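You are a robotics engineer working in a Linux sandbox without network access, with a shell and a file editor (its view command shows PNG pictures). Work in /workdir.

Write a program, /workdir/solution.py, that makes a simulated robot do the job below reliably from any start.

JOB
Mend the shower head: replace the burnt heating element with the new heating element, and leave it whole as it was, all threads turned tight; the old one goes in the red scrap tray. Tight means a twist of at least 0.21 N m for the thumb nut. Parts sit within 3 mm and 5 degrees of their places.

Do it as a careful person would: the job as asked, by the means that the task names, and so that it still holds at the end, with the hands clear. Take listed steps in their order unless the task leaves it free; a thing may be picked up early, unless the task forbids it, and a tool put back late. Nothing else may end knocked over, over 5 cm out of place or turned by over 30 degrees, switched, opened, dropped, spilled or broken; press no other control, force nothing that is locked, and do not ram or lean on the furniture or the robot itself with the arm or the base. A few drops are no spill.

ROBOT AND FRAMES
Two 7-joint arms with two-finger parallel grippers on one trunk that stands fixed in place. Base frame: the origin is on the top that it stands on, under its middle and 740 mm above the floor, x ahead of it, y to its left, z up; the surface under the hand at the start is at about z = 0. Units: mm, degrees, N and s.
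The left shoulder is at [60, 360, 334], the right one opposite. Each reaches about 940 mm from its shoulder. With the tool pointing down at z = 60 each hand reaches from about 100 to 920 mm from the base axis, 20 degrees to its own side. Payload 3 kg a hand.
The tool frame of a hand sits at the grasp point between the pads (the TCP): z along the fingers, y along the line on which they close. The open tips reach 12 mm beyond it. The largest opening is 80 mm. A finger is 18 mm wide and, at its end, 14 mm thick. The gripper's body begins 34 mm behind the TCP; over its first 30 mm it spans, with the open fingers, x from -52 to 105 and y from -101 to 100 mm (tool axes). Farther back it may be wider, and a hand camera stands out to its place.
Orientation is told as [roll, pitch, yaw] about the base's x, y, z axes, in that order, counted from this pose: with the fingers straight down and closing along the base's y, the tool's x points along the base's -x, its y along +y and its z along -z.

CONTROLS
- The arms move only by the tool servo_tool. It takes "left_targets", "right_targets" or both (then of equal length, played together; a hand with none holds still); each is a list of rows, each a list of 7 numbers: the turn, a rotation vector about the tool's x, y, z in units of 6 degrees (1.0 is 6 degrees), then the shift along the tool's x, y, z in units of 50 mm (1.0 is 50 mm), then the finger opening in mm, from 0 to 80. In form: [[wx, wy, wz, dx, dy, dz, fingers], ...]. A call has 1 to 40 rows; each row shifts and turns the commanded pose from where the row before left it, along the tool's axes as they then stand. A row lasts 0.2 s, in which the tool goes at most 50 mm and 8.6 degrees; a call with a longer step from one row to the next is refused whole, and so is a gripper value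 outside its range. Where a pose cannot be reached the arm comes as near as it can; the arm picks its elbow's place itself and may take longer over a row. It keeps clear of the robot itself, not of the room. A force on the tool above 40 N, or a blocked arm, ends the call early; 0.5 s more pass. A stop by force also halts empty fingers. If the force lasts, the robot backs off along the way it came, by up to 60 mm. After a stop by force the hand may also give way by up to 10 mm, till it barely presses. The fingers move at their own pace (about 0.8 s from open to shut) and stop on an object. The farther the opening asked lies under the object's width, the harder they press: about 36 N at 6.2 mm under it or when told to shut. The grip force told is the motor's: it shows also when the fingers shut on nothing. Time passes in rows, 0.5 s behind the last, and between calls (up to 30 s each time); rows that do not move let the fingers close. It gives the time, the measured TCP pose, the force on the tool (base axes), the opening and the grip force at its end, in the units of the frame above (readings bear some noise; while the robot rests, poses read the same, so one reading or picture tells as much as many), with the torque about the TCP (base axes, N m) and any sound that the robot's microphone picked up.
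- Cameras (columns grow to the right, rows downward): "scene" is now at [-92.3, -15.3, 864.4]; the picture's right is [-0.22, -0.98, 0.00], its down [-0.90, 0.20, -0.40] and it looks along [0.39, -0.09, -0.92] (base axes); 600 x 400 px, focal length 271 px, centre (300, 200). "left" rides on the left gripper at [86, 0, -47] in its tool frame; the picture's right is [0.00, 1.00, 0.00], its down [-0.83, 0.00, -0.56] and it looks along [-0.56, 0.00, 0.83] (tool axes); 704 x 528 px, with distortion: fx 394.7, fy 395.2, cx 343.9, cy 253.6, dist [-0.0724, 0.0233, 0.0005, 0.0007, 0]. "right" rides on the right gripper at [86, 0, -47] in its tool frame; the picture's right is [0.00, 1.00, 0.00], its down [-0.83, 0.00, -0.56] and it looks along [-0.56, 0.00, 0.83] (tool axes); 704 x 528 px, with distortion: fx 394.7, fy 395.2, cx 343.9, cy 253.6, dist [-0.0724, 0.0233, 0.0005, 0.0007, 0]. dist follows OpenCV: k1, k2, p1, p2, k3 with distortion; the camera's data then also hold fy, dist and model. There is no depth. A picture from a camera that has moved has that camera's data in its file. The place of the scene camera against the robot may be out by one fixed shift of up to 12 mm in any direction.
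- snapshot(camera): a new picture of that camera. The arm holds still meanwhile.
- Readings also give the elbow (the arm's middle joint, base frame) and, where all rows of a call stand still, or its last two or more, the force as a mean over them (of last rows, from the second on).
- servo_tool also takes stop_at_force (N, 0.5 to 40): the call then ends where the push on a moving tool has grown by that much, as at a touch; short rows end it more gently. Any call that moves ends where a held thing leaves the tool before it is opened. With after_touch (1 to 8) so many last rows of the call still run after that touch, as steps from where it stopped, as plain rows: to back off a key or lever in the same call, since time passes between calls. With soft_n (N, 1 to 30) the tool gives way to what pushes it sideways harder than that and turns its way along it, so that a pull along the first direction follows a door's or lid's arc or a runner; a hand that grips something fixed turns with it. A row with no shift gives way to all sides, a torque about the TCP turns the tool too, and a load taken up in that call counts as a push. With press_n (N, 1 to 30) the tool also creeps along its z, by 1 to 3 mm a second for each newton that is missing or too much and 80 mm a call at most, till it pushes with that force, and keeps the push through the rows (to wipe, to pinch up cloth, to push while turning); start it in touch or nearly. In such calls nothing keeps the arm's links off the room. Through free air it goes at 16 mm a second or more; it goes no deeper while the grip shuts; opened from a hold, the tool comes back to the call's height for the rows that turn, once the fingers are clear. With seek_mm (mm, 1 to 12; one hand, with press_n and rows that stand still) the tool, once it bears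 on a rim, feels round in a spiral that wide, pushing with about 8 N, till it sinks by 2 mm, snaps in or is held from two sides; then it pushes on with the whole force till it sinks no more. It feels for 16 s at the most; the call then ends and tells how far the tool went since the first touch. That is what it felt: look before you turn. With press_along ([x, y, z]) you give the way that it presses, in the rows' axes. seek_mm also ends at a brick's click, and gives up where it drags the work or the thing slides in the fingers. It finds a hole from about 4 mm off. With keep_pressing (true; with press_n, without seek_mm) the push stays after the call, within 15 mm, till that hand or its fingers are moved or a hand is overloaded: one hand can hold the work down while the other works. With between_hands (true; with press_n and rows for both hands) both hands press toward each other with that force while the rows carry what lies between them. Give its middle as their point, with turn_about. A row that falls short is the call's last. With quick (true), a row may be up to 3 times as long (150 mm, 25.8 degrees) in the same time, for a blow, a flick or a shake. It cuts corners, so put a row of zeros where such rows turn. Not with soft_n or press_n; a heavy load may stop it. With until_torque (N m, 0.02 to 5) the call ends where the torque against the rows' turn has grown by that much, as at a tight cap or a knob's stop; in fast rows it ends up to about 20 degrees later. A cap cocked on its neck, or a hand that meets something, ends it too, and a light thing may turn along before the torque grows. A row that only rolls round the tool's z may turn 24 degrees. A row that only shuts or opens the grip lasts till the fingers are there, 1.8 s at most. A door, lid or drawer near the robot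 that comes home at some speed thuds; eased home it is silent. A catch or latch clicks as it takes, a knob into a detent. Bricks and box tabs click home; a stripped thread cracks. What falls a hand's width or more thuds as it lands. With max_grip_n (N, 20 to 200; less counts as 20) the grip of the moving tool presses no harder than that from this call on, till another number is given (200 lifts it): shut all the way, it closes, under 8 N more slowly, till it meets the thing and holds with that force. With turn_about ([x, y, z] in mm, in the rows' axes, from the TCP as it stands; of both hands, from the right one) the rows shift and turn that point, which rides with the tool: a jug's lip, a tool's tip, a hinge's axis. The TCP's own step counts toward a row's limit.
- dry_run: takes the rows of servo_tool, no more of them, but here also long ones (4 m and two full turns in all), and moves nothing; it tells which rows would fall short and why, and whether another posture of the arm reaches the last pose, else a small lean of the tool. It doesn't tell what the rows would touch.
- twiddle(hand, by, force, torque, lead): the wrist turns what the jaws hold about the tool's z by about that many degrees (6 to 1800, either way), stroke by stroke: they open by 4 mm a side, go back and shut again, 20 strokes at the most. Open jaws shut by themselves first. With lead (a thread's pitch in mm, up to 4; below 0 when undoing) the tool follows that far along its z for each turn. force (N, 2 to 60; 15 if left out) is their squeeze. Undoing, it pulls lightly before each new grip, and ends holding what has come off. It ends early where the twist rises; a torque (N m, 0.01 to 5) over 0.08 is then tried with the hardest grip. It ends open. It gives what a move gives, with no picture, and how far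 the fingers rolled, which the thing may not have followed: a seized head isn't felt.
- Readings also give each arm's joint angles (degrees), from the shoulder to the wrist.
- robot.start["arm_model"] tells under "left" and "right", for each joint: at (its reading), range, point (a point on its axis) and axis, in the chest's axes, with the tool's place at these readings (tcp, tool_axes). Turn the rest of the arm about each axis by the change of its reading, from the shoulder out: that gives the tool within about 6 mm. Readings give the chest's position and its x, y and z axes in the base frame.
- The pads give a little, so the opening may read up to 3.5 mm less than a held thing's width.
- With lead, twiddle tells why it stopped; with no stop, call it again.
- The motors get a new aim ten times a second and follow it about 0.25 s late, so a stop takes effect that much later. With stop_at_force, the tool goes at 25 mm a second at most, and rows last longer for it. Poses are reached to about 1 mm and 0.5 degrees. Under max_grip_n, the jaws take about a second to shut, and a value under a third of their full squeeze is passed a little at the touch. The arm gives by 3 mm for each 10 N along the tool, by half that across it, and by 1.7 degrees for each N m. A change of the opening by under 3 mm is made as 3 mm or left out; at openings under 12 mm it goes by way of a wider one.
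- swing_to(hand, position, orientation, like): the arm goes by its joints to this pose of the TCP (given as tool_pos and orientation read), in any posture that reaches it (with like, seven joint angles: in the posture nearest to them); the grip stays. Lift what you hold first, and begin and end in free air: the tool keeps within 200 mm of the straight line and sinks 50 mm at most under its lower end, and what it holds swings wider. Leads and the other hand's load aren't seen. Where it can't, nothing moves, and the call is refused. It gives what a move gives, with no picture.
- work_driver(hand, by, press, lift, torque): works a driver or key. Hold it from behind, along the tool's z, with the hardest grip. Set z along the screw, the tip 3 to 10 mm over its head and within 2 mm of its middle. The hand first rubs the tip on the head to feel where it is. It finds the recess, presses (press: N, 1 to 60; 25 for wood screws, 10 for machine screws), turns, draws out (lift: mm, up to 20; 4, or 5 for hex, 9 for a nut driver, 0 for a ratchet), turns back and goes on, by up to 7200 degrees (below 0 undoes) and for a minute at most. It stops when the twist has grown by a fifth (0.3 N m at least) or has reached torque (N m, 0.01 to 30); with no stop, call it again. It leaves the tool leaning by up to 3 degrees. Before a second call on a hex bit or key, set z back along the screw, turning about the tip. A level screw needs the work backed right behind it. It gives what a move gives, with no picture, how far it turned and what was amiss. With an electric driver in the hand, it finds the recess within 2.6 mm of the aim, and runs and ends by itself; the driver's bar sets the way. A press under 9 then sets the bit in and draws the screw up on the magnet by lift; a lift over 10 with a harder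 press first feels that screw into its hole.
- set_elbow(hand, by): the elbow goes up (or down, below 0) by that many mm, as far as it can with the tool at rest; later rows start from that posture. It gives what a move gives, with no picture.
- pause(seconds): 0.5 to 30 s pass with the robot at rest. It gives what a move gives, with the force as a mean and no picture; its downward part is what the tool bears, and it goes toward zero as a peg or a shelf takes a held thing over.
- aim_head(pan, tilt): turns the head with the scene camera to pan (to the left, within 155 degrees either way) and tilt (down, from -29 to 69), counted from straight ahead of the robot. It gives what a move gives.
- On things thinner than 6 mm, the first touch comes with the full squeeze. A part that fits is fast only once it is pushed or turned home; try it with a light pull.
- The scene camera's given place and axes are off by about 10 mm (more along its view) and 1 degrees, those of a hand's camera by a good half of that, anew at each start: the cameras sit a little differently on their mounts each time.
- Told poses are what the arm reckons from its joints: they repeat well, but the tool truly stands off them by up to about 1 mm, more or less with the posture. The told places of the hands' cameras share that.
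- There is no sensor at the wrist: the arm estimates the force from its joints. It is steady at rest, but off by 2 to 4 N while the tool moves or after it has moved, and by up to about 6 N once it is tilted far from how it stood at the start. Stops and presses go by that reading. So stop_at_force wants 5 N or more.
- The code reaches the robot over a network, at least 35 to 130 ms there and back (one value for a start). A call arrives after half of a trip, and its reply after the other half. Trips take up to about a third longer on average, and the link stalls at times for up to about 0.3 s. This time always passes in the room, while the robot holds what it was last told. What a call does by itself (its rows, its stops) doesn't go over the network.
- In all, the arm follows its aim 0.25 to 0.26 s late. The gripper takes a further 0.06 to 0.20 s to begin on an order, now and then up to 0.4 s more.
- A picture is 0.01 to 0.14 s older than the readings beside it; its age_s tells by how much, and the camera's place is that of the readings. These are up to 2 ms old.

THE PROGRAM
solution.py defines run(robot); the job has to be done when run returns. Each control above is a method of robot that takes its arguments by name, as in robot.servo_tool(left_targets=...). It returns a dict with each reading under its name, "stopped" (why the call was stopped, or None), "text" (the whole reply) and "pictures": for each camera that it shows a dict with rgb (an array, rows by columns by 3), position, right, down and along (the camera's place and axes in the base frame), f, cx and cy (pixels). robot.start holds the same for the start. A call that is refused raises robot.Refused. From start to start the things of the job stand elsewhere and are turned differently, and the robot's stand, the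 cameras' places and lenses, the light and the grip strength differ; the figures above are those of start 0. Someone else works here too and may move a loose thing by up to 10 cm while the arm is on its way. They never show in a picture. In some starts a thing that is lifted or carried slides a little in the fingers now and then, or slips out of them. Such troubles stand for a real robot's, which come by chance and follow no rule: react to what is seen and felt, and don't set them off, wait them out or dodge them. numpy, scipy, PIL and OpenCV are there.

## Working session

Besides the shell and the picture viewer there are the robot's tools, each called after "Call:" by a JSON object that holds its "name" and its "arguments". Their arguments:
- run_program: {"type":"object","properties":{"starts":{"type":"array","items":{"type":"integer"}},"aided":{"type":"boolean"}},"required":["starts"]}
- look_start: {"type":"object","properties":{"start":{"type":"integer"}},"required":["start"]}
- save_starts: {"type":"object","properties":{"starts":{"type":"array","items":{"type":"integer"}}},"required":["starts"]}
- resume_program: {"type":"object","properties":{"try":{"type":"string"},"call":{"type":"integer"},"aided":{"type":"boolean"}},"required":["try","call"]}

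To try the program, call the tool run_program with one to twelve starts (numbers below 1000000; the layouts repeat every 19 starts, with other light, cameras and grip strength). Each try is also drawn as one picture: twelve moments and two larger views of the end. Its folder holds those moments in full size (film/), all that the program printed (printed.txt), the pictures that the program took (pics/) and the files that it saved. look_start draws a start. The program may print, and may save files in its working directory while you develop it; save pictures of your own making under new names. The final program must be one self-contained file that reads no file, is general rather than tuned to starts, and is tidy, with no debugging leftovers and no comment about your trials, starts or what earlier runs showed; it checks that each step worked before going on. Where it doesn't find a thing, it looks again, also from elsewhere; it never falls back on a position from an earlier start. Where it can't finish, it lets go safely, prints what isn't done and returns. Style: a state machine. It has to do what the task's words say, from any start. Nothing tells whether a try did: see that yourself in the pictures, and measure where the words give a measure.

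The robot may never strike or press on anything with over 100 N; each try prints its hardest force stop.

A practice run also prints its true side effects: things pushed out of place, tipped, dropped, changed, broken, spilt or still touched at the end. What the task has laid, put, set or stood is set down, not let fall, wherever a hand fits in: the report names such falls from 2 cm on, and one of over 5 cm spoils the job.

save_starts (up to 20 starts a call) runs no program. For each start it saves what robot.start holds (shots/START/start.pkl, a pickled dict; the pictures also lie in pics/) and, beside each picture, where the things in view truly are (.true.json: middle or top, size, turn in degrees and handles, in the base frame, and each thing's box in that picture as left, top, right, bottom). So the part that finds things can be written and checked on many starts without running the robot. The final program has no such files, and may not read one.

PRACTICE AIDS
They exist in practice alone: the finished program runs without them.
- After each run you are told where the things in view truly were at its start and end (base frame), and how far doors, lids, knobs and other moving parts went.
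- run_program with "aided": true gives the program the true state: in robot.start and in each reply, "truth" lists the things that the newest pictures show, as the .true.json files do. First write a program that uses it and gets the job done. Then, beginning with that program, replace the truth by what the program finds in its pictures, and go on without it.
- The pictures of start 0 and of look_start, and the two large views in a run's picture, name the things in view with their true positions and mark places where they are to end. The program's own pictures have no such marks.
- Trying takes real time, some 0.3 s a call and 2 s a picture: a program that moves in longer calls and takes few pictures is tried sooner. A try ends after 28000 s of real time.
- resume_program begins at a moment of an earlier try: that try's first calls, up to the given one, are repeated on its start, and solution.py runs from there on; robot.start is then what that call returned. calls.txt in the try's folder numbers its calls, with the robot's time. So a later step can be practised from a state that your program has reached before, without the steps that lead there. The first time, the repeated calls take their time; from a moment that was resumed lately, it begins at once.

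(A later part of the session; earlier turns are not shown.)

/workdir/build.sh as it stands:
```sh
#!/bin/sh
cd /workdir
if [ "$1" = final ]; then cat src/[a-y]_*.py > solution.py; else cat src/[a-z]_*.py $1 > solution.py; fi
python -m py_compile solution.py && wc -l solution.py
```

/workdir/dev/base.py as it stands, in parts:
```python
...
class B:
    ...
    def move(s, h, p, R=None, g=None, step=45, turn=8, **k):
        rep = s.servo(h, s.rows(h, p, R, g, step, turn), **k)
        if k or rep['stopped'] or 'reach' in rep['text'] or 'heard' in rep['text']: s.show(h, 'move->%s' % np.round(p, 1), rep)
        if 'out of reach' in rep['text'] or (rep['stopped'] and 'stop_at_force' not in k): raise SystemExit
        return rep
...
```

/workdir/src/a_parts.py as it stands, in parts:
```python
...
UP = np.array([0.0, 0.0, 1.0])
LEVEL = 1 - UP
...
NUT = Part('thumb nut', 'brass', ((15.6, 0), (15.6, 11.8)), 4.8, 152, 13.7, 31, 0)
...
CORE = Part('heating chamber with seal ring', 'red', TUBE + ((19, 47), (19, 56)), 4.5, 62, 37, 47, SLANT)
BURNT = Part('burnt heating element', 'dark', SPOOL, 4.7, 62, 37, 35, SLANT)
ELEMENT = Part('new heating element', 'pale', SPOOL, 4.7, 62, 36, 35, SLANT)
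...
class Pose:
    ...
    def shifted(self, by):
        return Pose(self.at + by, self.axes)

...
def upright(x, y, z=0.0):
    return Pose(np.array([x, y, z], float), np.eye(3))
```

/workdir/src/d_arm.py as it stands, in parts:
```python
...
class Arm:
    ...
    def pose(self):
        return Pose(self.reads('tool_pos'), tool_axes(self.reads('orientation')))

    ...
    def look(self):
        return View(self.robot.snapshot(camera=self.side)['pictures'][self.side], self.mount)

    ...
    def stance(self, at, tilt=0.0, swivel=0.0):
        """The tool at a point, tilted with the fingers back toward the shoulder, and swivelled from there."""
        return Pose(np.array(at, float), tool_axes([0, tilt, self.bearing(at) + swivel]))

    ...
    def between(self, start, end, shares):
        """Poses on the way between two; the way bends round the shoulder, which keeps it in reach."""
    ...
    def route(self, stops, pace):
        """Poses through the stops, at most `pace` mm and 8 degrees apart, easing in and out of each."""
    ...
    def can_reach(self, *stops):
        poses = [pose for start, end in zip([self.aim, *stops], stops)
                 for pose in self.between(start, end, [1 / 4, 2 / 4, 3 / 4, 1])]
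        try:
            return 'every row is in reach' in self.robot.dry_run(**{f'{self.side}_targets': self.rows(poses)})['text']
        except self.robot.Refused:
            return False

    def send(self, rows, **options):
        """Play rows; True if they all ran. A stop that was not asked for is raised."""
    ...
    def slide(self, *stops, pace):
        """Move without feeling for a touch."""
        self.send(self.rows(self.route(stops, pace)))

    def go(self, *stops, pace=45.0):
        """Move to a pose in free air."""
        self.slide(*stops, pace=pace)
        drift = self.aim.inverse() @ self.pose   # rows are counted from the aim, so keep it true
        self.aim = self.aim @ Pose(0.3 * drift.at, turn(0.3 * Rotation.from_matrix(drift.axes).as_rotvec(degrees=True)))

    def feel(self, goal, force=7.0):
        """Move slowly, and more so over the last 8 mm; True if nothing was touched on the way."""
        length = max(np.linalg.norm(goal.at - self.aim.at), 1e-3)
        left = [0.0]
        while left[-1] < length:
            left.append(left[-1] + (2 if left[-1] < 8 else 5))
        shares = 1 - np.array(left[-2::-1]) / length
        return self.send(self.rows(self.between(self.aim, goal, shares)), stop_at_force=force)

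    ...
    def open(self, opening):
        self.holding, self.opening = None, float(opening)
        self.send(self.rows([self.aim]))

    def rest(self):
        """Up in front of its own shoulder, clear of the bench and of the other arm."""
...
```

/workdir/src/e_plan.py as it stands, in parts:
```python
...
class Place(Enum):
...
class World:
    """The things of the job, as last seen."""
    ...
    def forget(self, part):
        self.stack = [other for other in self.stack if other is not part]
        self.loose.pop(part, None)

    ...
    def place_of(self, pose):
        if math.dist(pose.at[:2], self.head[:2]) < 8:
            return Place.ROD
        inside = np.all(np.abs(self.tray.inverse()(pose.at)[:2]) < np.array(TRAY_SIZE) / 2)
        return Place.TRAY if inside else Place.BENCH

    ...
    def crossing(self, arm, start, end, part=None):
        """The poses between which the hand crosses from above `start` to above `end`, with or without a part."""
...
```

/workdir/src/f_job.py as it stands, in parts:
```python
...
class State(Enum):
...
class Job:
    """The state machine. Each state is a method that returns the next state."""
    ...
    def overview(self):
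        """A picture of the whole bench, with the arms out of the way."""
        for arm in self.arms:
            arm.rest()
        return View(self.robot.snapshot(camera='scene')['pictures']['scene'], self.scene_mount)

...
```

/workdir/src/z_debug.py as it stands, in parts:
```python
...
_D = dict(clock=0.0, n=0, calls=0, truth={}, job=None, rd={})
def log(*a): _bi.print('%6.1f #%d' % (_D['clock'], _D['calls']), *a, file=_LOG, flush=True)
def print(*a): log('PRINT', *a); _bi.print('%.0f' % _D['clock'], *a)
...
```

View /workdir/view/a.png

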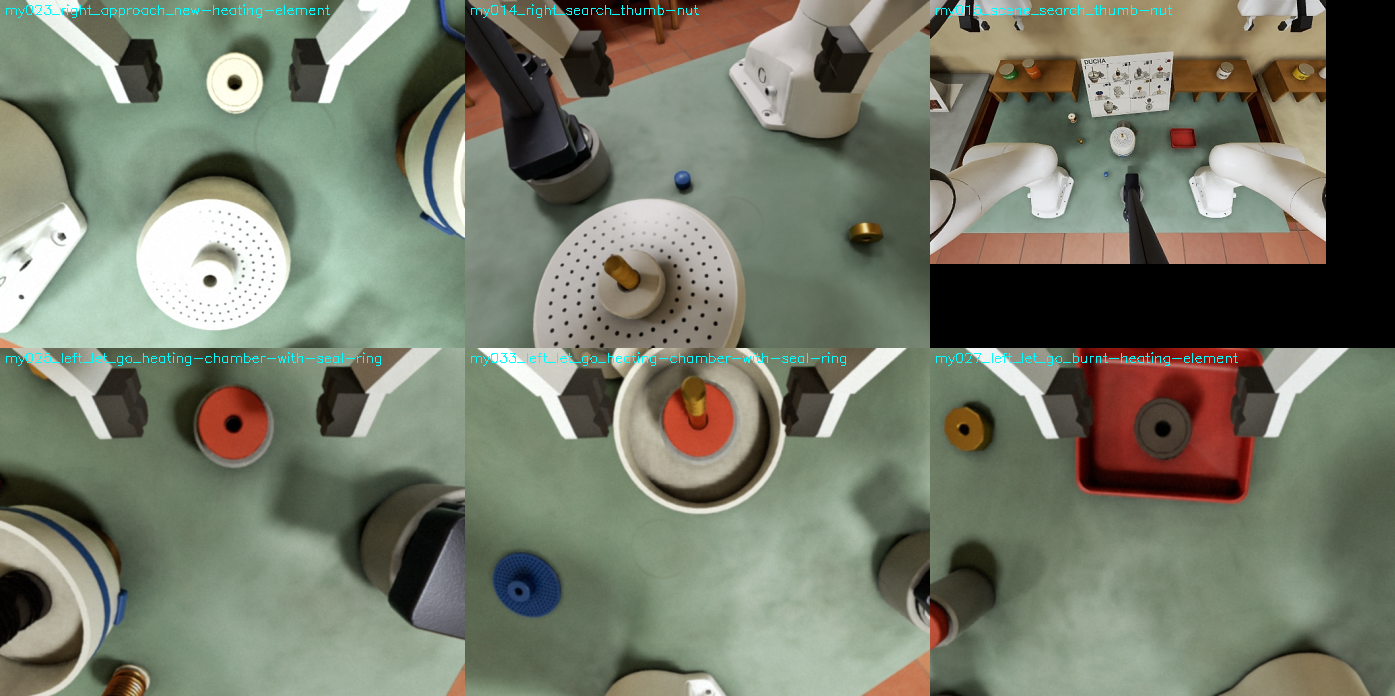

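```bash
cd /workdir; cat > dev/x_drop.py <<'E'

import random as _rn
_NAMES = {ELEMENT: 'heating element', CORE: 'heating chamber'}
_drops = Counter()
def _carry(self):
    _D['state'] = 'carry'; log('CARRY', self.part.name)
    arm, part, release = self.move.arm, self.part, self.move.release
    self.world.forget(part)
    if not _drops: _rn.seed(int(abs(self.robot.start['left_tool_pos'][0]) * 10))
    above, over = self.world.crossing(arm, self.move.grasp, release, part)
    arm.slide(arm.aim.shifted(12 * UP), pace=4)
    if part is NUT and not _drops[part]: arm.go(above)
    poses = arm.route([above], 25); poses += [p for p in arm.between(above, over, np.linspace(0, 1, 2 + int(math.dist(above.at, over.at) / 33))[1:])]
    rows = arm.rows(poses); run = np.cumsum([50 * np.linalg.norm(r[3:6]) for r in rows])
    on_rod = self.world.place_of(self.move.grasp) is Place.ROD
    lo = (above.at[2] - arm.aim.at[2]) if on_rod else 30
    d = _rn.uniform(lo, lo + 130 if on_rod else 220); k = int(min(np.searchsorted(run, d), len(rows) - 1))
    rows = rows[:k + 1]
    for r in rows[max(0, k - 1):]: r[6] = min(80, part.width + 25)
    arm.holding = None; arm.opening = rows[-1][6]; _drops[part] += 1
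    arm.send(rows); self.dropped_at = arm.pose.at - part.hold * UP
    return State.SEARCH
Job.carry = _carry
def _search(self):
    _D['state'] = 'search'; log('SEARCH', self.part.name)
    arm, part, w = self.move.arm, self.part, self.world
    arm.open(80); self.robot.pause(seconds=4)
    self.overview(); seen = dict(_D['truth'])
    name = _NAMES.get(part, part.name); t = seen.get(name)
    for c in [np.array(t['centre']) if t else w.head] + ([np.array(seen['seal ring']['centre'])] if part is CORE and 'seal ring' in seen else []):
        for a in sorted(w.arms, key=lambda a: math.dist(a.shoulder[:2], c[:2]) < 330):
            p = a.stance(c * LEVEL + 250 * UP, 30, 0)
            if a.can_reach(p):
                a.go(p); a.look(); seen.update(_D['truth']); a.rest(); break
    t = seen.get(name); f = lambda t: t and '%s tilt %s z %s dH %d' % ([int(x) for x in t['centre']], t['tilt'], t['foot_top_z'], math.dist(t['centre'][:2], w.head[:2]))
    print('DROP', part.name, 'from', self.dropped_at.round(), 'dH %d' % math.dist(self.dropped_at[:2], w.head[:2]), '->', f(t), ('ring ' + str(f(seen.get('seal ring')))) if part is CORE else '')
    w.forget(part)
    ring_ok = part is not CORE or (t and 'seal ring' in seen and math.dist(seen['seal ring']['centre'][:2], t['centre'][:2]) < 6)
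    self.again = None
    if t and t['tilt'] < 3 and t['foot_top_z'][0] < 5 and ring_ok:
        w.loose[part] = upright(*t['centre'][:2], t['foot_top_z'][0])
        if _drops[part] < 3: self.again = part
    elif t and t['tilt'] < 8 and math.dist(t['centre'][:2], w.head[:2]) < 4 and abs(t['foot_top_z'][0] - part.seat) < 10 and _drops[part] < 4: w.stack.append(part)
    elif t and math.dist(t['centre'][:2], w.head[:2]) < 50 and t['foot_top_z'][0] > 30: return State.END
    elif t: w.loose[part] = upright(*t['centre'][:2])
    if part is ELEMENT and not self.again: return State.END
    return State.CHOOSE
Job.search = _search
def _next(w):
    job = _D['job']
    if getattr(job, 'again', None): return job.again, Place.BENCH
    if w.stack: return w.stack[-1], Place.TRAY if w.stack[-1] is BURNT else Place.BENCH
    return ELEMENT, Place.ROD
World.next_task = _next
_give = Job.give_up
def _give_up(self):
    if getattr(self, 'again', None): self.again = None; self.move.arm.open(80); self.move.arm.rest(); return State.CHOOSE
    return _give(self)
Job.give_up = _give_up
E
./build.sh dev/x_drop.py
```

```text
1250 solution.py
```

Call:
{"name": "run_program", "arguments": {"starts": [0,1,2,3,5,8,9,12,13,14,15,16], "aided": true}}

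```text
start 0: the program ran to its end; ended at 87 s after 59 calls; force stops 0; side effects: none; picture: runs/032_start0/film.png
truly, at the start (base frame, mm): heating element middle [227.0, 206.0, 21.0], turned -1.0 degrees; spray head middle [270.0, 40.0, 120.0], turned -90.0 degrees; thumb nut middle [270.0, 40.0, 158.0], turned -90.0 degrees; end cap middle [270.0, 40.0, 175.0], turned -90.0 degrees; scrap top [320.0, -260.0, 4.0], turned -90.0 degrees; washer tin middle [640.0, 500.0, 159.0], turned -90.0 degrees; putty tin middle [640.0, -480.0, 146.0], turned -90.0 degrees; shower leaflet middle [619.0, 53.0, 133.0], turned -91.0 degrees
truly, at the end (base frame, mm): heating element middle [227.0, 206.0, 21.0], turned -1.0 degrees; spray head middle [270.0, 40.0, 120.0], turned -90.0 degrees; thumb nut middle [270.0, 40.0, 158.0], turned -90.0 degrees; end cap middle [297.0, 10.0, 147.0], turned -94.0 degrees; scrap top [320.0, -260.0, 4.0], turned -90.0 degrees
87 DROP end cap from [330. -37. 186.] dH 98 -> [297, 10, 147] tilt 0 z [138.0, 156.0] dH 40

start 1: the program ran to its end; ended at 358 s after 223 calls; force stops 0; side effects: none; picture: runs/032_start1/film.png
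truly, at the start (base frame, mm): heating element middle [209.0, 197.0, 21.0], turned 29.0 degrees; spray head middle [270.0, 90.0, 120.0], turned -90.0 degrees; thumb nut middle [270.0, 90.0, 158.0], turned -90.0 degrees; end cap middle [270.0, 90.0, 175.0], turned -90.0 degrees; scrap top [320.0, -210.0, 4.0], turned -90.0 degrees; washer tin middle [640.0, 550.0, 159.0], turned -90.0 degrees; shower leaflet middle [610.0, 81.0, 133.0], turned -100.0 degrees; putty tin middle [640.0, -430.0, 146.0], turned -90.0 degrees
truly, at the end (base frame, mm): heating element middle [209.0, 197.0, 21.0], turned 29.0 degrees; filter screen middle [270.0, 90.0, 126.0], turned -90.0 degrees; spray head middle [299.0, 74.0, 137.0], turned -97.0 degrees; thumb nut middle [199.0, -32.0, 15.0], turned -158.0 degrees; end cap middle [339.0, -32.0, 9.0], turned -20.0 degrees; scrap top [320.0, -210.0, 4.0], turned -90.0 degrees
90 DROP end cap from [354. -14. 187.] dH 133 -> [339, -32, 9] tilt 180 z [0.0, 18.0] dH 140 
233 DROP thumb nut from [327.  11. 186.] dH 97 -> [199, -32, 15] tilt 90 z [-6.0, 36.0] dH 142 
238 spray head: it is not where it was
256 DROP spray head from [327.  11. 186.] dH 97 -> [269, 91, 122] tilt 4 z [85.0, 158.0] dH 1 
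261 spray head: it is not where it was
280 DROP spray head from [327.  11. 186.] dH 97 -> [269, 91, 122] tilt 4 z [85.0, 158.0] dH 1 
285 spray head: it is not where it was
303 DROP spray head from [327.  11. 186.] dH 97 -> [269, 91, 122] tilt 4 z [85.0, 158.0] dH 1 
308 spray head: it is not where it was
326 DROP spray head from [327.  11. 186.] dH 97 -> [269, 91, 122] tilt 4 z [85.0, 158.0] dH 1 
358 DROP spray head from [300.  67. 186.] dH 37 -> [299, 74, 137] tilt 37 z [65.0, 208.0] dH 32

start 2: the program ran to its end; ended at 262 s after 161 calls; force stops 0; side effects: none; picture: runs/032_start2/film.png
truly, at the start (base frame, mm): heating element middle [328.0, 359.0, 21.0], turned -144.0 degrees; spray head middle [220.0, 40.0, 120.0], turned -90.0 degrees; thumb nut middle [220.0, 40.0, 158.0], turned -90.0 degrees; end cap middle [220.0, 40.0, 175.0], turned -90.0 degrees; scrap top [270.0, -260.0, 4.0], turned -90.0 degrees; washer tin middle [590.0, 500.0, 159.0], turned -90.0 degrees; shower leaflet middle [501.0, 31.0, 133.0], turned -88.0 degrees; grease tin middle [590.0, 630.0, 139.0], turned -90.0 degrees; putty tin middle [590.0, -480.0, 146.0], turned -90.0 degrees
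truly, at the end (base frame, mm): heating element middle [328.0, 359.0, 21.0], turned -144.0 degrees; spray head middle [233.0, 28.0, 132.0], turned -95.0 degrees; thumb nut middle [250.0, -76.0, 15.0], turned 157.0 degrees; end cap middle [81.0, -251.0, 10.0], turned 73.0 degrees; scrap top [270.0, -260.0, 4.0], turned -90.0 degrees
87 DROP end cap from [268. -67. 186.] dH 116 -> [265, -54, 9] tilt 0 z [0.0, 18.0] dH 103 
87 end cap: no hand can get at it
229 DROP thumb nut from [222.  11. 186.] dH 28 -> [250, -76, 15] tilt 90 z [-6.0, 36.0] dH 119 
262 DROP spray head from [236.  96. 187.] dH 58 -> [233, 28, 132] tilt 55 z [50.0, 213.0] dH 16

start 3: the program ran to its end; ended at 412 s after 241 calls; force stops 0; side effects: du screen is still touched; du head was dropped, not set down; du nut was dropped, not set down; picture: runs/032_start3/film.png
truly, at the start (base frame, mm): heating element middle [384.0, 307.0, 21.0], turned 61.0 degrees; spray head middle [220.0, 40.0, 120.0], turned -90.0 degrees; thumb nut middle [220.0, 40.0, 158.0], turned -90.0 degrees; end cap middle [220.0, 40.0, 175.0], turned -90.0 degrees; scrap top [270.0, -260.0, 4.0], turned -90.0 degrees; washer tin middle [590.0, 500.0, 159.0], turned -90.0 degrees; shower leaflet middle [517.0, 11.0, 133.0], turned -84.0 degrees; putty tin middle [590.0, -480.0, 146.0], turned -90.0 degrees
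truly, at the end (base frame, mm): 
88 DROP end cap from [172.  77. 185.] dH 59 -> [90, 202, 9] tilt 180 z [0.0, 18.0] dH 206 
217 DROP thumb nut from [242.  16. 186.] dH 32 -> [223, 171, 6] tilt 0 z [0.0, 12.0] dH 129 
257 DROP thumb nut from [223. 172. 112.] dH 131 -> [224, 172, 6] tilt 0 z [0.0, 12.0] dH 130 
297 DROP thumb nut from [223. 173. 162.] dH 131 -> [224, 173, 6] tilt 0 z [0.0, 12.0] dH 131 
331 DROP spray head from [343. -54. 220.] dH 155 -> [319, -98, 32] tilt 0 z [0.0, 64.0] dH 170 
366 DROP spray head from [318. -96. 173.] dH 169 -> [317, -94, 32] tilt 0 z [0.0, 64.0] dH 166 
401 DROP spray head from [317. -93. 195.] dH 165 -> None 
412 filter screen: row 6 steps farther than a row can; nothing moved
412 Not done: filter screen: row 6 steps farther than a row can; nothing moved

start 5: the program ran to its end; ended at 120 s after 79 calls; force stops 0; side effects: none; picture: runs/032_start5/film.png
truly, at the start (base frame, mm): heating element middle [302.0, 185.0, 21.0], turned -169.0 degrees; spray head middle [220.0, 40.0, 120.0], turned -90.0 degrees; thumb nut middle [220.0, 40.0, 158.0], turned -90.0 degrees; end cap middle [220.0, 40.0, 175.0], turned -90.0 degrees; scrap top [270.0, -260.0, 4.0], turned -90.0 degrees; putty tin middle [590.0, -480.0, 146.0], turned -90.0 degrees; shower leaflet middle [537.0, 51.0, 133.0], turned -92.0 degrees; washer tin middle [590.0, 500.0, 159.0], turned -90.0 degrees
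truly, at the end (base frame, mm): heating element middle [302.0, 185.0, 21.0], turned -169.0 degrees; spray head middle [220.0, 40.0, 120.0], turned -90.0 degrees; thumb nut middle [220.0, 40.0, 158.0], turned -90.0 degrees; end cap middle [215.0, 90.0, 147.0], turned -90.0 degrees; scrap top [270.0, -260.0, 4.0], turned -90.0 degrees
85 DROP end cap from [221.  69. 186.] dH 28 -> [220, 40, 176] tilt 0 z [167.0, 185.0] dH 0 
120 DROP end cap from [221. 126. 186.] dH 84 -> [215, 90, 147] tilt 0 z [138.0, 156.0] dH 49

start 8: the program ran to its end; ended at 291 s after 170 calls; force stops 0; side effects: none; picture: runs/032_start8/film.png
truly, at the start (base frame, mm): heating element middle [428.0, 202.0, 21.0], turned 119.0 degrees; spray head middle [270.0, -60.0, 120.0], turned -90.0 degrees; thumb nut middle [270.0, -60.0, 158.0], turned -90.0 degrees; end cap middle [270.0, -60.0, 175.0], turned -90.0 degrees; scrap top [320.0, -360.0, 4.0], turned -90.0 degrees; washer tin middle [640.0, 400.0, 159.0], turned -90.0 degrees; shower leaflet middle [573.0, -92.0, 133.0], turned -91.0 degrees
truly, at the end (base frame, mm): heating element middle [428.0, 202.0, 21.0], turned 119.0 degrees; spray head middle [270.0, -60.0, 120.0], turned -90.0 degrees; thumb nut middle [263.0, -105.0, 144.0], turned 39.0 degrees; end cap middle [301.0, 159.0, 9.0], turned -147.0 degrees; scrap top [320.0, -360.0, 4.0], turned -90.0 degrees
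86 DROP end cap from [260.  -4. 186.] dH 57 -> [270, -60, 176] tilt 0 z [167.0, 185.0] dH 0 
120 DROP end cap from [260.  -4. 186.] dH 57 -> [300, 157, 9] tilt 0 z [0.0, 18.0] dH 219 
158 DROP end cap from [300. 156. 112.] dH 218 -> [301, 159, 9] tilt 0 z [0.0, 18.0] dH 221 
291 DROP thumb nut from [ 249. -150.  185.] dH 92 -> [263, -105, 144] tilt 0 z [138.0, 150.0] dH 45

start 9: the program ran to its end; ended at 85 s after 59 calls; force stops 0; side effects: none; picture: runs/032_start9/film.png
truly, at the start (base frame, mm): heating element middle [319.0, 299.0, 21.0], turned 25.0 degrees; spray head middle [220.0, 40.0, 120.0], turned -90.0 degrees; thumb nut middle [220.0, 40.0, 158.0], turned -90.0 degrees; end cap middle [220.0, 40.0, 175.0], turned -90.0 degrees; scrap top [270.0, -260.0, 4.0], turned -90.0 degrees; shower leaflet middle [529.0, 11.0, 133.0], turned -92.0 degrees; washer tin middle [590.0, 500.0, 159.0], turned -90.0 degrees; putty tin middle [590.0, -480.0, 146.0], turned -90.0 degrees
truly, at the end (base frame, mm): heating element middle [319.0, 299.0, 21.0], turned 25.0 degrees; spray head middle [220.0, 40.0, 120.0], turned -90.0 degrees; thumb nut middle [220.0, 40.0, 158.0], turned -90.0 degrees; end cap middle [224.0, 71.0, 147.0], turned -91.0 degrees; scrap top [270.0, -260.0, 4.0], turned -90.0 degrees
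85 DROP end cap from [231. 102. 186.] dH 62 -> [224, 71, 147] tilt 0 z [138.0, 156.0] dH 31

start 12: the program ran to its end; ended at 410 s after 237 calls; force stops 0; side effects: du burnt was dropped, not set down; picture: runs/032_start12/film.png
truly, at the start (base frame, mm): heating element middle [96.0, 147.0, 21.0], turned -9.0 degrees; spray head middle [270.0, -210.0, 120.0], turned -90.0 degrees; thumb nut middle [270.0, -210.0, 158.0], turned -90.0 degrees; end cap middle [270.0, -210.0, 175.0], turned -90.0 degrees; scrap top [320.0, -510.0, 4.0], turned -90.0 degrees; washer tin middle [640.0, 250.0, 159.0], turned -90.0 degrees; shower leaflet middle [590.0, -189.0, 133.0], turned -100.0 degrees; red scrap tray middle [320.0, -510.0, 14.0], turned -90.0 degrees
truly, at the end (base frame, mm): 
96 DROP end cap from [ 316. -122.  187.] dH 99 -> [302, -159, 10] tilt 141 z [-4.0, 24.0] dH 60 
223 DROP thumb nut from [255. -93. 186.] dH 117 -> [260, -123, 6] tilt 0 z [0.0, 12.0] dH 87 
223 thumb nut: no hand can get at it
264 DROP spray head from [ 358. -101.  186.] dH 140 -> [357, 29, 9] tilt 180 z [-23.0, 40.0] dH 254 
298 DROP filter screen from [301. -94. 186.] dH 119 -> [288, -120, 8] tilt 180 z [0.0, 16.0] dH 91 
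334 DROP heating chamber with seal ring from [210. -83. 186.] dH 140 -> None ring None
368 DROP burnt heating element from [ 316. -288.  186.] dH 90 -> None 
410 DROP new heating element from [ 95. 147.  62.] dH 397 -> None

start 13: the program ran to its end; ended at 233 s after 147 calls; force stops 0; side effects: none; picture: runs/032_start13/film.png
truly, at the start (base frame, mm): heating element middle [384.0, 290.0, 21.0], turned -13.0 degrees; spray head middle [270.0, -10.0, 120.0], turned -90.0 degrees; thumb nut middle [270.0, -10.0, 158.0], turned -90.0 degrees; end cap middle [270.0, -10.0, 175.0], turned -90.0 degrees; scrap top [320.0, -310.0, 4.0], turned -90.0 degrees; washer tin middle [640.0, 450.0, 159.0], turned -90.0 degrees; putty tin middle [640.0, -530.0, 146.0], turned -90.0 degrees; shower leaflet middle [560.0, -9.0, 133.0], turned -92.0 degrees; red scrap tray middle [320.0, -310.0, 14.0], turned -90.0 degrees; grease tin middle [640.0, 580.0, 139.0], turned -90.0 degrees
truly, at the end (base frame, mm): heating element middle [384.0, 290.0, 21.0], turned -13.0 degrees; heating chamber middle [270.0, -11.0, 86.0], turned -81.0 degrees; filter screen middle [270.0, -11.0, 126.0], turned -91.0 degrees; spray head middle [272.0, 8.0, 132.0], turned -80.0 degrees; thumb nut middle [110.0, 274.0, 15.0], turned 137.0 degrees; end cap middle [237.0, 437.0, 10.0], turned -99.0 degrees; scrap top [320.0, -310.0, 4.0], turned -90.0 degrees
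84 DROP end cap from [314.  72. 185.] dH 91 -> [237, 437, 10] tilt 141 z [-5.0, 26.0] dH 447 
201 DROP thumb nut from [277.  50. 187.] dH 59 -> [110, 274, 15] tilt 90 z [-6.0, 36.0] dH 325 
233 DROP spray head from [298. -29. 198.] dH 33 -> [272, 8, 132] tilt 55 z [63.0, 201.0] dH 17

start 14: the program ran to its end; ended at 245 s after 143 calls; force stops 0; side effects: none; picture: runs/032_start14/film.png
truly, at the start (base frame, mm): heating element middle [144.0, -50.0, 21.0], turned 17.0 degrees; spray head middle [270.0, -10.0, 120.0], turned -90.0 degrees; thumb nut middle [270.0, -10.0, 158.0], turned -90.0 degrees; end cap middle [270.0, -10.0, 175.0], turned -90.0 degrees; scrap top [320.0, -310.0, 4.0], turned -90.0 degrees; putty tin middle [640.0, -530.0, 146.0], turned -90.0 degrees; shower leaflet middle [598.0, -4.0, 133.0], turned -93.0 degrees; washer tin middle [640.0, 450.0, 159.0], turned -90.0 degrees
truly, at the end (base frame, mm): heating element middle [144.0, -50.0, 21.0], turned 17.0 degrees; spray head middle [270.0, -10.0, 120.0], turned -90.0 degrees; thumb nut middle [249.0, -34.0, 152.0], turned 143.0 degrees; end cap middle [324.0, -113.0, 9.0], turned 73.0 degrees; scrap top [320.0, -310.0, 4.0], turned -90.0 degrees
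90 DROP end cap from [286. -35. 186.] dH 29 -> [270, -10, 176] tilt 0 z [167.0, 185.0] dH 0 
125 DROP end cap from [304. -60. 186.] dH 59 -> [324, -113, 9] tilt 180 z [0.0, 18.0] dH 116 
245 DROP thumb nut from [258. -66. 186.] dH 57 -> [249, -34, 152] tilt 90 z [132.0, 173.0] dH 31

start 15: the program ran to its end; ended at 70 s after 47 calls; force stops 0; side effects: du cap is still touched; picture: runs/032_start15/film.png
truly, at the start (base frame, mm): heating element middle [137.0, 157.0, 21.0], turned -158.0 degrees; spray head middle [270.0, -110.0, 120.0], turned -90.0 degrees; thumb nut middle [270.0, -110.0, 158.0], turned -90.0 degrees; end cap middle [270.0, -110.0, 175.0], turned -90.0 degrees; scrap top [320.0, -410.0, 4.0], turned -90.0 degrees; shower leaflet middle [549.0, -91.0, 133.0], turned -93.0 degrees; red scrap tray middle [320.0, -410.0, 14.0], turned -90.0 degrees
truly, at the end (base frame, mm): heating element middle [137.0, 157.0, 21.0], turned -158.0 degrees; spray head middle [270.0, -110.0, 120.0], turned -90.0 degrees; thumb nut middle [270.0, -110.0, 158.0], turned -90.0 degrees; end cap middle [270.0, -110.0, 187.0], turned -90.0 degrees; scrap top [320.0, -410.0, 4.0], turned -90.0 degrees; shower leaflet middle [549.0, -91.0, 133.0], turned -93.0 degrees; red scrap tray middle [320.0, -410.0, 14.0], turned -90.0 degrees
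70 end cap: row 5 steps farther than a row can; nothing moved
70 Not done: end cap: row 5 steps farther than a row can; nothing moved

start 16: the program ran to its end; ended at 294 s after 177 calls; force stops 0; side effects: du screen is still touched; picture: runs/032_start16/film.png
truly, at the start (base frame, mm): heating element middle [296.0, 148.0, 21.0], turned 115.0 degrees; spray head middle [220.0, -10.0, 120.0], turned -90.0 degrees; thumb nut middle [220.0, -10.0, 158.0], turned -90.0 degrees; end cap middle [220.0, -10.0, 175.0], turned -90.0 degrees; scrap top [270.0, -310.0, 4.0], turned -90.0 degrees; shower leaflet middle [575.0, -4.0, 133.0], turned -86.0 degrees; putty tin middle [590.0, -530.0, 146.0], turned -90.0 degrees; washer tin middle [590.0, 450.0, 159.0], turned -90.0 degrees
truly, at the end (base frame, mm): seal ring middle [219.0, -10.0, 114.0], turned -90.0 degrees; filter screen middle [219.0, -11.0, 138.0], turned -90.0 degrees; spray head middle [-18.0, -161.0, 32.0], turned 32.0 degrees; thumb nut middle [404.0, -99.0, 15.0], turned 31.0 degrees; end cap middle [138.0, 335.0, 9.0], turned 21.0 degrees; scrap top [270.0, -310.0, 4.0], turned -90.0 degrees; red scrap tray middle [270.0, -310.0, 14.0], turned -90.0 degrees; shower leaflet middle [575.0, -4.0, 133.0], turned -86.0 degrees; washer tin middle [590.0, 450.0, 159.0], turned -90.0 degrees
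87 DROP end cap from [228.  22. 186.] dH 32 -> [220, -10, 176] tilt 0 z [167.0, 185.0] dH 0 
113 DROP end cap from [243.  86. 186.] dH 98 -> [138, 335, 9] tilt 180 z [0.0, 18.0] dH 354 
256 DROP thumb nut from [250. -63. 186.] dH 61 -> [404, -99, 15] tilt 90 z [-6.0, 36.0] dH 205 
282 DROP spray head from [ 137. -121.  186.] dH 138 -> [-18, -161, 32] tilt 180 z [0.0, 64.0] dH 281 
294 filter screen: row 6 steps farther than a row can; nothing moved
294 Not done: filter screen: row 6 steps farther than a row can; nothing moved
```

```bash
cd /workdir; ls runs/032_start12/*.pkl | tail -12; dev/lg 032 12 325 340; python dev/m.py a 3 0.66 'runs/032_start12/my*scene_search_heating-ch*.pkl' 'runs/032_start12/my*scene_search_new*.pkl'  'runs/032_start12/my*[tf]_search_heating-ch*.pkl' 'runs/032_start1/my*[tf]_search_spray*.pkl' | head
```

```text
runs/032_start12/my021_scene_search_filter-screen.pkl
runs/032_start12/my022_left_search_filter-screen.pkl
runs/032_start12/my023_right_approach_heating-chamber-with-seal-ring.pkl
runs/032_start12/my024_scene_search_heating-chamber-with-seal-ring.pkl
runs/032_start12/my025_left_search_heating-chamber-with-seal-ring.pkl
runs/032_start12/my026_right_approach_burnt-heating-element.pkl
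runs/032_start12/my027_scene_search_burnt-heating-element.pkl
runs/032_start12/my028_left_search_burnt-heating-element.pkl
runs/032_start12/my029_right_approach_new-heating-element.pkl
runs/032_start12/my030_right_approach_new-heating-element.pkl
runs/032_start12/my031_scene_search_new-heating-element.pkl
runs/032_start12/my032_left_search_new-heating-element.pkl
 327.8 #190 l 21 p [269.3,-209.5,249.4] o [0.0,30.1,-69.8] F [-0.3,-0.1,-0.7] Tz 0.12 gap 80.0 
 332.9 #193 l 22 p [380.6,360.6,540.0] o [0.0,0.2,0.1] F [2.0,0.9,-0.3] Tz -0.04 gap 80.0 
 333.7 #194 swing l [380.3,359.9,540.3] [-0.9,-40.2,0.6,124.7,0.3,95.8,-0.4] 
 333.7 #194 PRINT DROP core from [210. -83. 186.] dH 140 -> None ring None
 333.7 #194 CHOOSE core
 333.7 #195 move burnt heating element TRAY right [ 269.3 -209.8 99. ] [47. 0.] -> [ 308. -505. 41.] [47. 0.] cost 397
 333.7 #195 APPROACH burnt heating element
 338.0 #196 r 16 p [269.1,-209.6,173.7] o [0.0,47.3,35.6] F [-0.6,1.2,0.7] Tz 0.42 gap 52.0 
 338.0 #197 fit_edges burnt heating element [ 269.3 -209.5 61.6] lean 0.0 share 0.68 None
 338.0 #197 GRASP burnt heating element
 339.4 #198 r 4 p [269.8,-209.8,126.2] o [0.0,47.3,35.6] F [-1.5,0.9,1.8] Tz 0.69 gap 52.0 
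```

View /workdir/view/a.png

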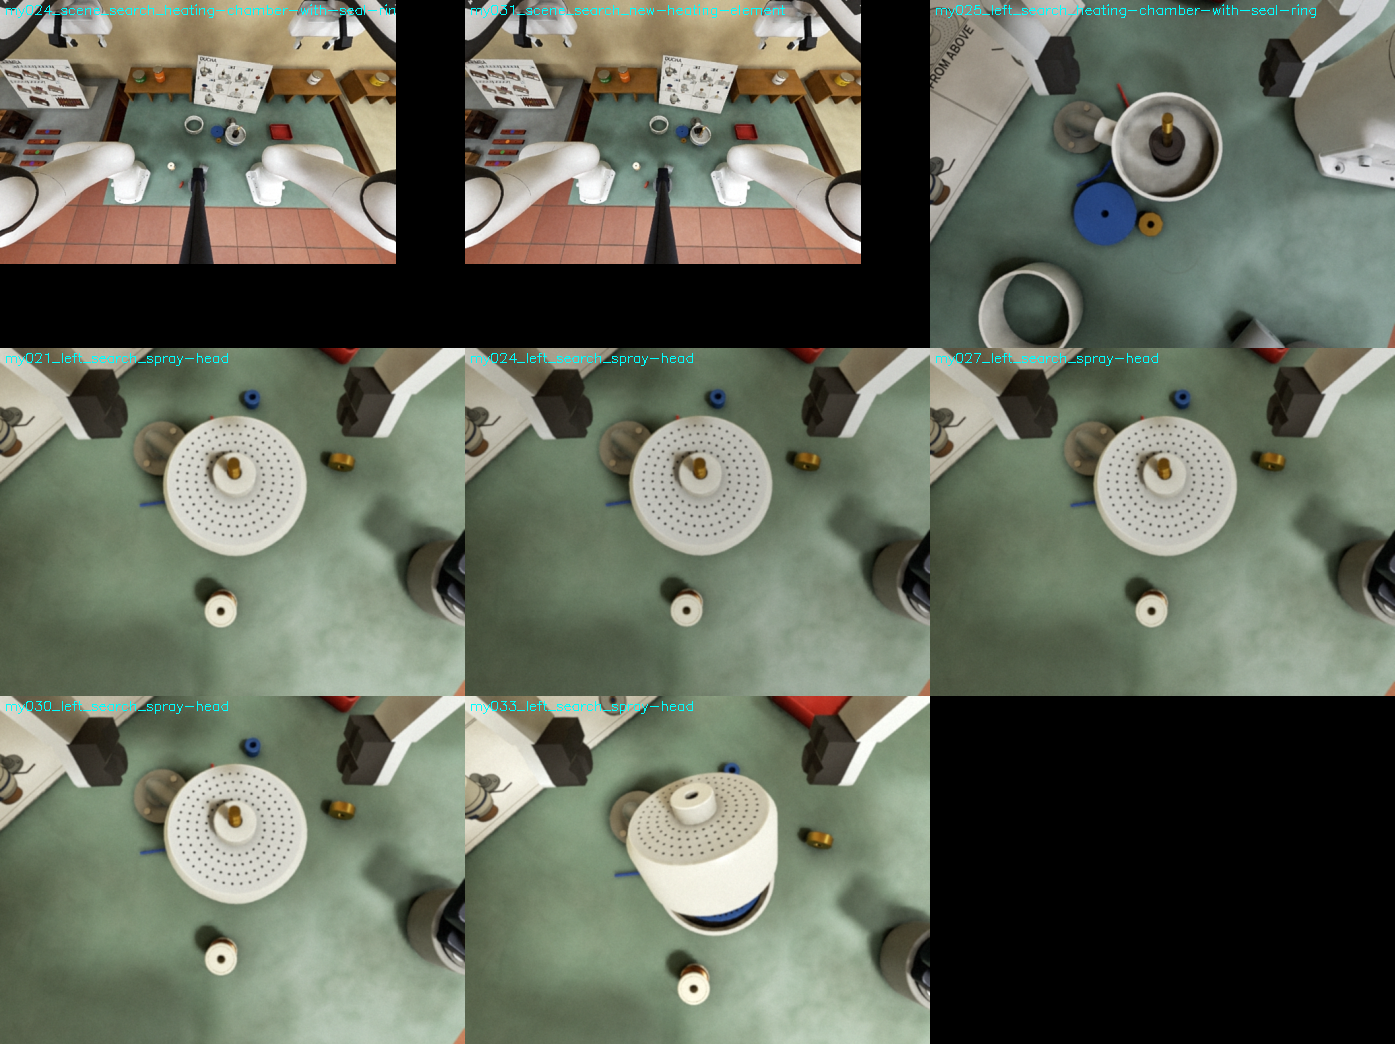

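```bash
cd /workdir; grep -n -i "ring" dev/e*.py | grep -v -i "string\|bearing\|during" | cut -c1-220 | head -20; for r in runs/0{06,07,08,09,10,11,12,13,14,15,16,17}_start0; do grep -H -i "ring" $r/printed.txt | grep -v -i "bearing" | head -3 | cut -c1-200; done
```

```text
dev/e6.py:12:        b.tr('filter', 'wash', 'seal', 'ring', 'chamber', 'burnt')
dev/e6.py:21:        b.tr('filter', 'wash', 'seal', 'ring', 'chamber', 'burnt')
dev/e6.py:35:    b.tr('filter', 'wash', 'seal', 'ring', 'chamber', 'burnt')
runs/008_start0/printed.txt:   TRUE seal ring [270.0, 40.0, 114.0] [38.0, 38.0, 9.0] yaw -90.0 tilt 0 [109.0, 118.0]
runs/008_start0/printed.txt:   TRUE seal ring [270.0, 40.0, 114.0] [38.0, 38.0, 9.0] yaw -90.0 tilt 0 [109.0, 118.0]
runs/008_start0/printed.txt:   TRUE seal ring [270.0, 39.0, 222.0] [38.0, 38.0, 9.0] yaw -87.0 tilt 1 [217.0, 227.0]
runs/011_start0/printed.txt:   TRUE seal ring [269.0, 39.0, 238.0] [38.0, 38.0, 9.0] yaw -92.0 tilt 1 [233.0, 242.0]
runs/012_start0/printed.txt:   TRUE seal ring [310.0, -529.0, 63.0] [38.0, 38.0, 9.0] yaw 168.0 tilt 1 [59.0, 68.0]
runs/012_start0/printed.txt:   TRUE seal ring [310.0, -529.0, 63.0] [38.0, 38.0, 9.0] yaw 168.0 tilt 1 [58.0, 68.0]
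runs/012_start0/printed.txt:   TRUE seal ring [310.0, -530.0, 63.0] [38.0, 38.0, 9.0] yaw 168.0 tilt 1 [58.0, 68.0]
runs/016_start0/printed.txt:   TRUE seal ring [290.0, 58.0, 67.0] [38.0, 38.0, 9.0] yaw -39.0 tilt 0 [62.0, 71.0]
```

```bash
cd /workdir; for s in 1 13 9; do echo == $s; awk '/ FIT /{p=1} / (LET_GO|SCREW|GIVE_UP) /{p=0} p' runs/031_start$s/log.txt | grep -v -e "snap my" -e fit_edges | sed -e 's/heating chamber with seal ring/core/; s/stop_at_force/saf/; s/; the commanded.*//; s/stopped in row//; s/the .* tool went since the first touch//; s/  */ /g; s/, /,/g; s/ o \[[^]]*\]//; s/Tz [-0-9.]* //; s/(.* hand)//' | cut -c1-175 | head -42; done
```

```text
== 1
 330.1 #214 FIT new heating element
 330.8 #215 r 1 p [269.8,89.2,221.8] F [0.5,-0.5,-1.3] gap 33.3 
 332.3 #217 r 4 p [268.9,89.2,218.0] F [-0.4,-0.7,-0.8] gap 33.3 
 333.5 #218 r 27 {'saf': 6} p [269.1,89.1,211.6] F [-0.6,-1.4,0.9] gap 33.3 
 341.0 #219 r 3 {'press_n': 8,'seek_mm': 3} p [270.9,90.9,185.5] F [-0.5,0.7,1.2] gap 33.3 : [2.2,1.7,-26.1] / 3 : it sank and bears again,or is held from two sides
 342.3 #220 r 4 p [270.3,90.7,186.3] F [2.1,3.6,-0.4] gap 33.3 
 343.4 #221 r 21 {'saf': 6} p [270.0,90.4,185.5] F [1.0,2.6,0.9] gap 33.3 
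 355.6 #222 r 3 {'press_n': 8,'seek_mm': 3} p [270.4,90.9,111.0] F [1.1,0.7,-0.5] gap 33.1 : [0.3,0.5,-74.5]
 357.0 #223 r 4 p [269.8,89.8,111.9] F [2.8,4.4,-2.1] gap 32.8 
 358.2 #224 r 6 {'saf': 6} p [269.9,89.9,107.1] F [2.4,3.4,-1.4] gap 32.8 
 371.3 #225 r 3 {'press_n': 8,'seek_mm': 3} p [269.5,91.0,96.1] F [-0.6,-1.3,0.7] gap 32.2 : [-0.4,1.1,-1.1] / 3 : it sank and bears again,or is held from two sides
 372.6 #226 r 4 p [269.8,90.6,97.0] F [1.4,2.8,-2.0] gap 32.2 
 373.4 #227 r 1 {'saf': 6} p [269.6,90.7,96.0] F [0.5,1.7,1.7] gap 32.2 
 399.5 #242 FIT core
 400.2 #243 l 1 p [269.8,91.3,222.5] F [-3.6,-3.4,-2.1] gap 45.8 
 401.7 #245 l 4 p [268.3,91.3,218.4] F [-1.3,-2.1,0.4] gap 45.8 
 408.0 #246 l 28 {'saf': 6} p [268.5,90.9,98.1] F [0.1,-1.3,0.5] gap 45.8 
 427.0 #258 FIT filter screen
 427.8 #259 l 1 p [271.0,90.6,204.6] F [0.5,-0.4,-0.9] gap 22.6 
 429.2 #261 l 4 p [269.8,90.6,201.1] F [0.0,-1.4,0.8] gap 22.6 
 433.1 #262 l 16 {'saf': 6} p [269.6,90.1,137.0] F [-1.4,-1.4,1.6] gap 22.6 
 457.6 #277 FIT spray head
 458.4 #278 r 1 p [269.2,90.1,250.3] F [0.8,-1.8,-1.7] gap 27.3 
 459.9 #280 r 4 p [268.5,89.2,245.8] F [1.5,-1.4,-0.6] gap 27.3 
 464.1 #281 r 22 {'saf': 6} p [268.8,89.8,168.6] F [0.6,-0.9,-0.8] gap 27.3 
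 476.7 #282 r 3 {'press_n': 8,'seek_mm': 3} p [270.3,90.8,151.9] F [-1.0,-2.4,1.5] gap 27.3 : [0.9,0.3,0.1] / 3 : it sank and bears again,or is held from two sides
 478.1 #283 r 4 p [269.3,89.3,152.7] F [0.1,-0.4,-0.6] gap 27.3 
 479.3 #284 r 2 {'saf': 6} p [269.5,89.6,152.1] F [-0.2,-0.7,0.6] gap 27.3 
 496.5 #296 FIT thumb nut
 497.3 #297 r 1 p [269.7,89.4,199.3] F [-0.2,-1.2,-0.6] gap 29.3 
 498.8 #299 r 4 p [267.1,86.3,197.8] F [-1.2,-1.0,-0.6] gap 29.3 
 500.2 #300 r 8 {'saf': 6} p [266.9,86.7,189.8] F [-1.3,-1.0,1.6] gap 29.3 
 517.5 #301 r 3 {'press_n': 8,'seek_mm': 3} p [267.4,90.0,190.0] F [-1.0,-1.3,5.8] gap 29.3 : [0.4,3.0,-0.1]
 518.9 #302 r 4 p [267.7,87.2,189.8] F [0.1,0.3,3.6] gap 29.3 
 520.0 #303 r 7 {'saf': 6} p [267.3,85.8,189.7] F [-0.3,-1.5,-0.1] gap 29.3 
 537.2 #304 r 3 {'press_n': 8,'seek_mm': 3} p [270.8,85.5,189.8] F [-1.6,0.7,6.3] gap 29.3 : [3.2,-0.8,0.0]
 538.6 #305 r 4 p [268.3,85.2,189.8] F [3.9,-2.8,7.4] gap 29.3 
 539.7 #306 r 7 {'saf': 6} p [267.4,85.0,189.7] F [1.3,-1.4,1.4] gap 29.3 
 556.7 #307 r 3 {'press_n': 8,'seek_mm': 3} p [266.2,87.8,189.7] F [-3.1,-1.6,7.8] gap 29.3 : [-1.1,2.8,0.0]
 558.1 #308 r 4 p [267.6,87.0,189.7] F [-0.7,-1.4,5.5] gap 29.3 
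 559.2 #309 r 7 {'saf': 6} p [267.5,86.6,189.6] F [0.5,-1.2,0.5] gap 29.3 
 576.4 #310 r 3 {'press_n': 8,'seek_mm': 3} p [270.3,85.6,189.5] F [-1.3,1.4,7.0] gap 29.3 : [3.0,-0.8,0.0]
== 13
 310.3 #185 FIT new heating element
 311.1 #186 l 1 p [270.2,-9.8,221.3] F [0.9,0.9,0.1] gap 33.4 
 312.5 #188 l 4 p [269.1,-9.6,218.0] F [1.2,0.1,1.0] gap 33.4 
 314.8 #189 l 27 {'saf': 6} p [269.3,-9.6,186.1] F [0.1,0.8,0.2] gap 33.4 
 323.8 #190 l 3 {'press_n': 8,'seek_mm': 3} p [269.6,-9.4,106.6] F [0.7,-0.2,0.5] gap 33.4 : [0.2,0.4,-79.4]
 325.2 #191 l 4 p [269.6,-9.9,107.3] F [0.9,-0.2,-0.5] gap 33.4 
 327.0 #192 l 5 {'saf': 6} p [269.8,-9.9,97.9] F [0.6,0.4,1.0] gap 33.4 
 346.2 #204 FIT core
 347.0 #205 l 1 p [270.1,-9.2,223.4] F [1.4,0.2,-0.1] gap 45.2 
 348.5 #207 l 4 p [268.6,-9.1,215.2] F [1.9,1.5,1.2] gap 45.2 
 354.7 #208 l 28 {'saf': 6} p [268.7,-9.0,97.2] F [1.8,0.2,1.6] gap 45.2 
 359.3 #209 l 3 {'press_n': 8,'seek_mm': 3} p [269.0,-8.2,97.2] F [1.8,-0.2,0.0] gap 45.2 : [0.4,1.2,0.0] / 3 : it sank and bears again,or is held from two sides
 360.7 #210 l 4 p [268.6,-8.2,98.2] F [2.2,0.3,0.2] gap 45.2 
 362.1 #211 l 4 {'saf': 6} p [269.0,-8.4,97.3] F [2.1,0.6,1.2] gap 45.2 
 379.2 #212 l 3 {'press_n': 8,'seek_mm': 3} p [269.0,-8.6,97.0] F [-0.7,1.1,10.0] gap 45.2 : [0.0,0.0,-0.2]
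 380.6 #213 l 4 p [269.3,-8.8,97.1] F [-0.1,2.4,8.2] gap 45.2 
 381.8 #214 l 3 {'saf': 6} p [269.0,-8.7,97.0] F [0.8,0.0,0.9] gap 45.2 
 388.0 #215 l 3 {'press_n': 8,'seek_mm': 3} p [269.7,-8.8,97.0] F [-0.1,0.3,0.6] gap 45.2 : [0.7,0.0,0.0] / 3 : it sank and bears again,or is held from two sides
 389.4 #216 l 4 p [268.7,-9.1,97.9] F [1.2,-0.5,-0.4] gap 45.2 
 390.6 #217 l 3 {'saf': 6} p [268.8,-9.1,97.1] F [0.4,-0.2,0.3] gap 45.2 
 396.3 #218 l 3 {'press_n': 8,'seek_mm': 3} p [268.5,-8.3,96.9] F [1.0,-0.2,0.8] gap 45.2 : [-0.2,0.7,0.0] / 3 : it sank and bears again,or is held from two sides
 397.6 #219 l 4 p [268.5,-8.3,97.7] F [1.4,-0.3,-0.5] gap 45.2 
 398.8 #220 l 3 {'saf': 6} p [268.5,-8.5,96.8] F [1.4,-0.2,-0.2] gap 45.2 
 404.7 #221 l 3 {'press_n': 8,'seek_mm': 3} p [269.4,-8.3,96.8] F [1.7,0.5,0.7] gap 45.2 : [1.0,0.2,-0.1] / 3 : it sank and bears again,or is held from two sides
 406.1 #222 l 4 p [269.5,-8.3,97.7] F [2.4,0.1,-0.8] gap 45.2 
 406.1 #222 PRINT core: it sticks 2 mm above its seat
== 9
 306.5 #195 FIT new heating element
 307.2 #196 l 1 p [220.1,39.8,222.0] F [0.1,-0.5,-3.3] gap 32.3 
 308.7 #198 l 4 p [220.0,40.6,219.1] F [-0.4,-1.1,-2.8] gap 32.3 
 314.9 #199 l 27 {'saf': 6} p [220.4,40.3,97.6] F [-0.5,-1.0,-1.0] gap 32.3 
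 333.7 #211 FIT core
 334.5 #212 l 1 p [219.8,40.1,223.1] F [-1.7,-2.3,-3.1] gap 46.4 
 335.9 #214 l 4 p [220.3,39.7,219.7] F [-1.1,-0.8,-2.0] gap 46.4 
 342.2 #215 l 28 {'saf': 6} p [220.7,39.7,99.6] F [-1.3,-2.2,-1.8] gap 46.4 
 362.7 #227 FIT filter screen
 363.4 #228 l 1 p [219.2,39.5,204.8] F [0.2,-1.2,-4.0] gap 23.0 
 364.9 #230 l 4 p [219.9,39.5,203.0] F [0.1,-0.9,-3.2] gap 23.0 
 367.1 #231 l 16 {'saf': 6} p [219.8,39.3,169.8] F [1.0,-1.6,-2.5] gap 22.7 
 372.9 #232 l 3 {'press_n': 8,'seek_mm': 3} p [220.0,39.3,137.3] F [0.0,-1.6,-0.7] gap 22.6 : [0.4,-0.1,-32.5] / 3 : it sank and bears again,or is held from two sides
 374.3 #233 l 4 p [219.7,39.0,138.4] F [-0.1,-1.7,-2.3] gap 22.6 
 375.5 #234 l 2 {'saf': 6} p [220.0,39.1,137.4] F [0.1,-1.6,-1.5] gap 22.6 
 402.0 #249 FIT spray head
 403.3 #250 r 4 p [219.0,40.1,251.1] F [2.6,-1.7,0.4] gap 27.4 
 404.8 #252 r 4 p [219.9,38.4,248.1] F [1.4,-1.2,-0.6] gap 27.4 
 408.9 #253 r 22 {'saf': 6} p [219.9,38.9,169.2] F [2.1,0.3,0.9] gap 27.4 
 413.9 #254 r 3 {'press_n': 8,'seek_mm': 3} p [220.0,38.2,152.8] F [1.9,-0.8,1.4] gap 27.4 : [0.3,-0.7,-16.5] / 3 : it sank and bears again,or is held from two sides
 415.2 #255 r 4 p [220.0,37.9,153.2] F [1.6,0.0,0.1] gap 27.4 
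 416.4 #256 r 2 {'saf': 6} p [220.0,38.4,152.8] F [0.4,-1.0,1.5] gap 27.4 
 433.4 #268 FIT thumb nut
 434.2 #269 r 1 p [220.2,39.9,200.0] F [2.6,1.3,-2.5] gap 30.6 
 435.6 #271 r 4 p [219.7,36.8,197.3] F [2.2,0.8,-0.3] gap 30.6 
 438.0 #272 r 8 {'saf': 6} p [219.6,38.0,173.6] F [3.0,-0.2,1.5] gap 29.1 
 546.4 #340 FIT end cap
 547.1 #341 r 1 p [219.4,40.2,199.9] F [3.3,-0.6,0.8] gap 19.2 
 548.6 #343 r 4 p [219.6,39.9,196.4] F [2.4,2.4,0.4] gap 19.2 
 550.7 #344 r 7 {'saf': 16} p [220.3,40.0,180.2] F [1.7,0.2,1.1] gap 19.2 heard: snap
```

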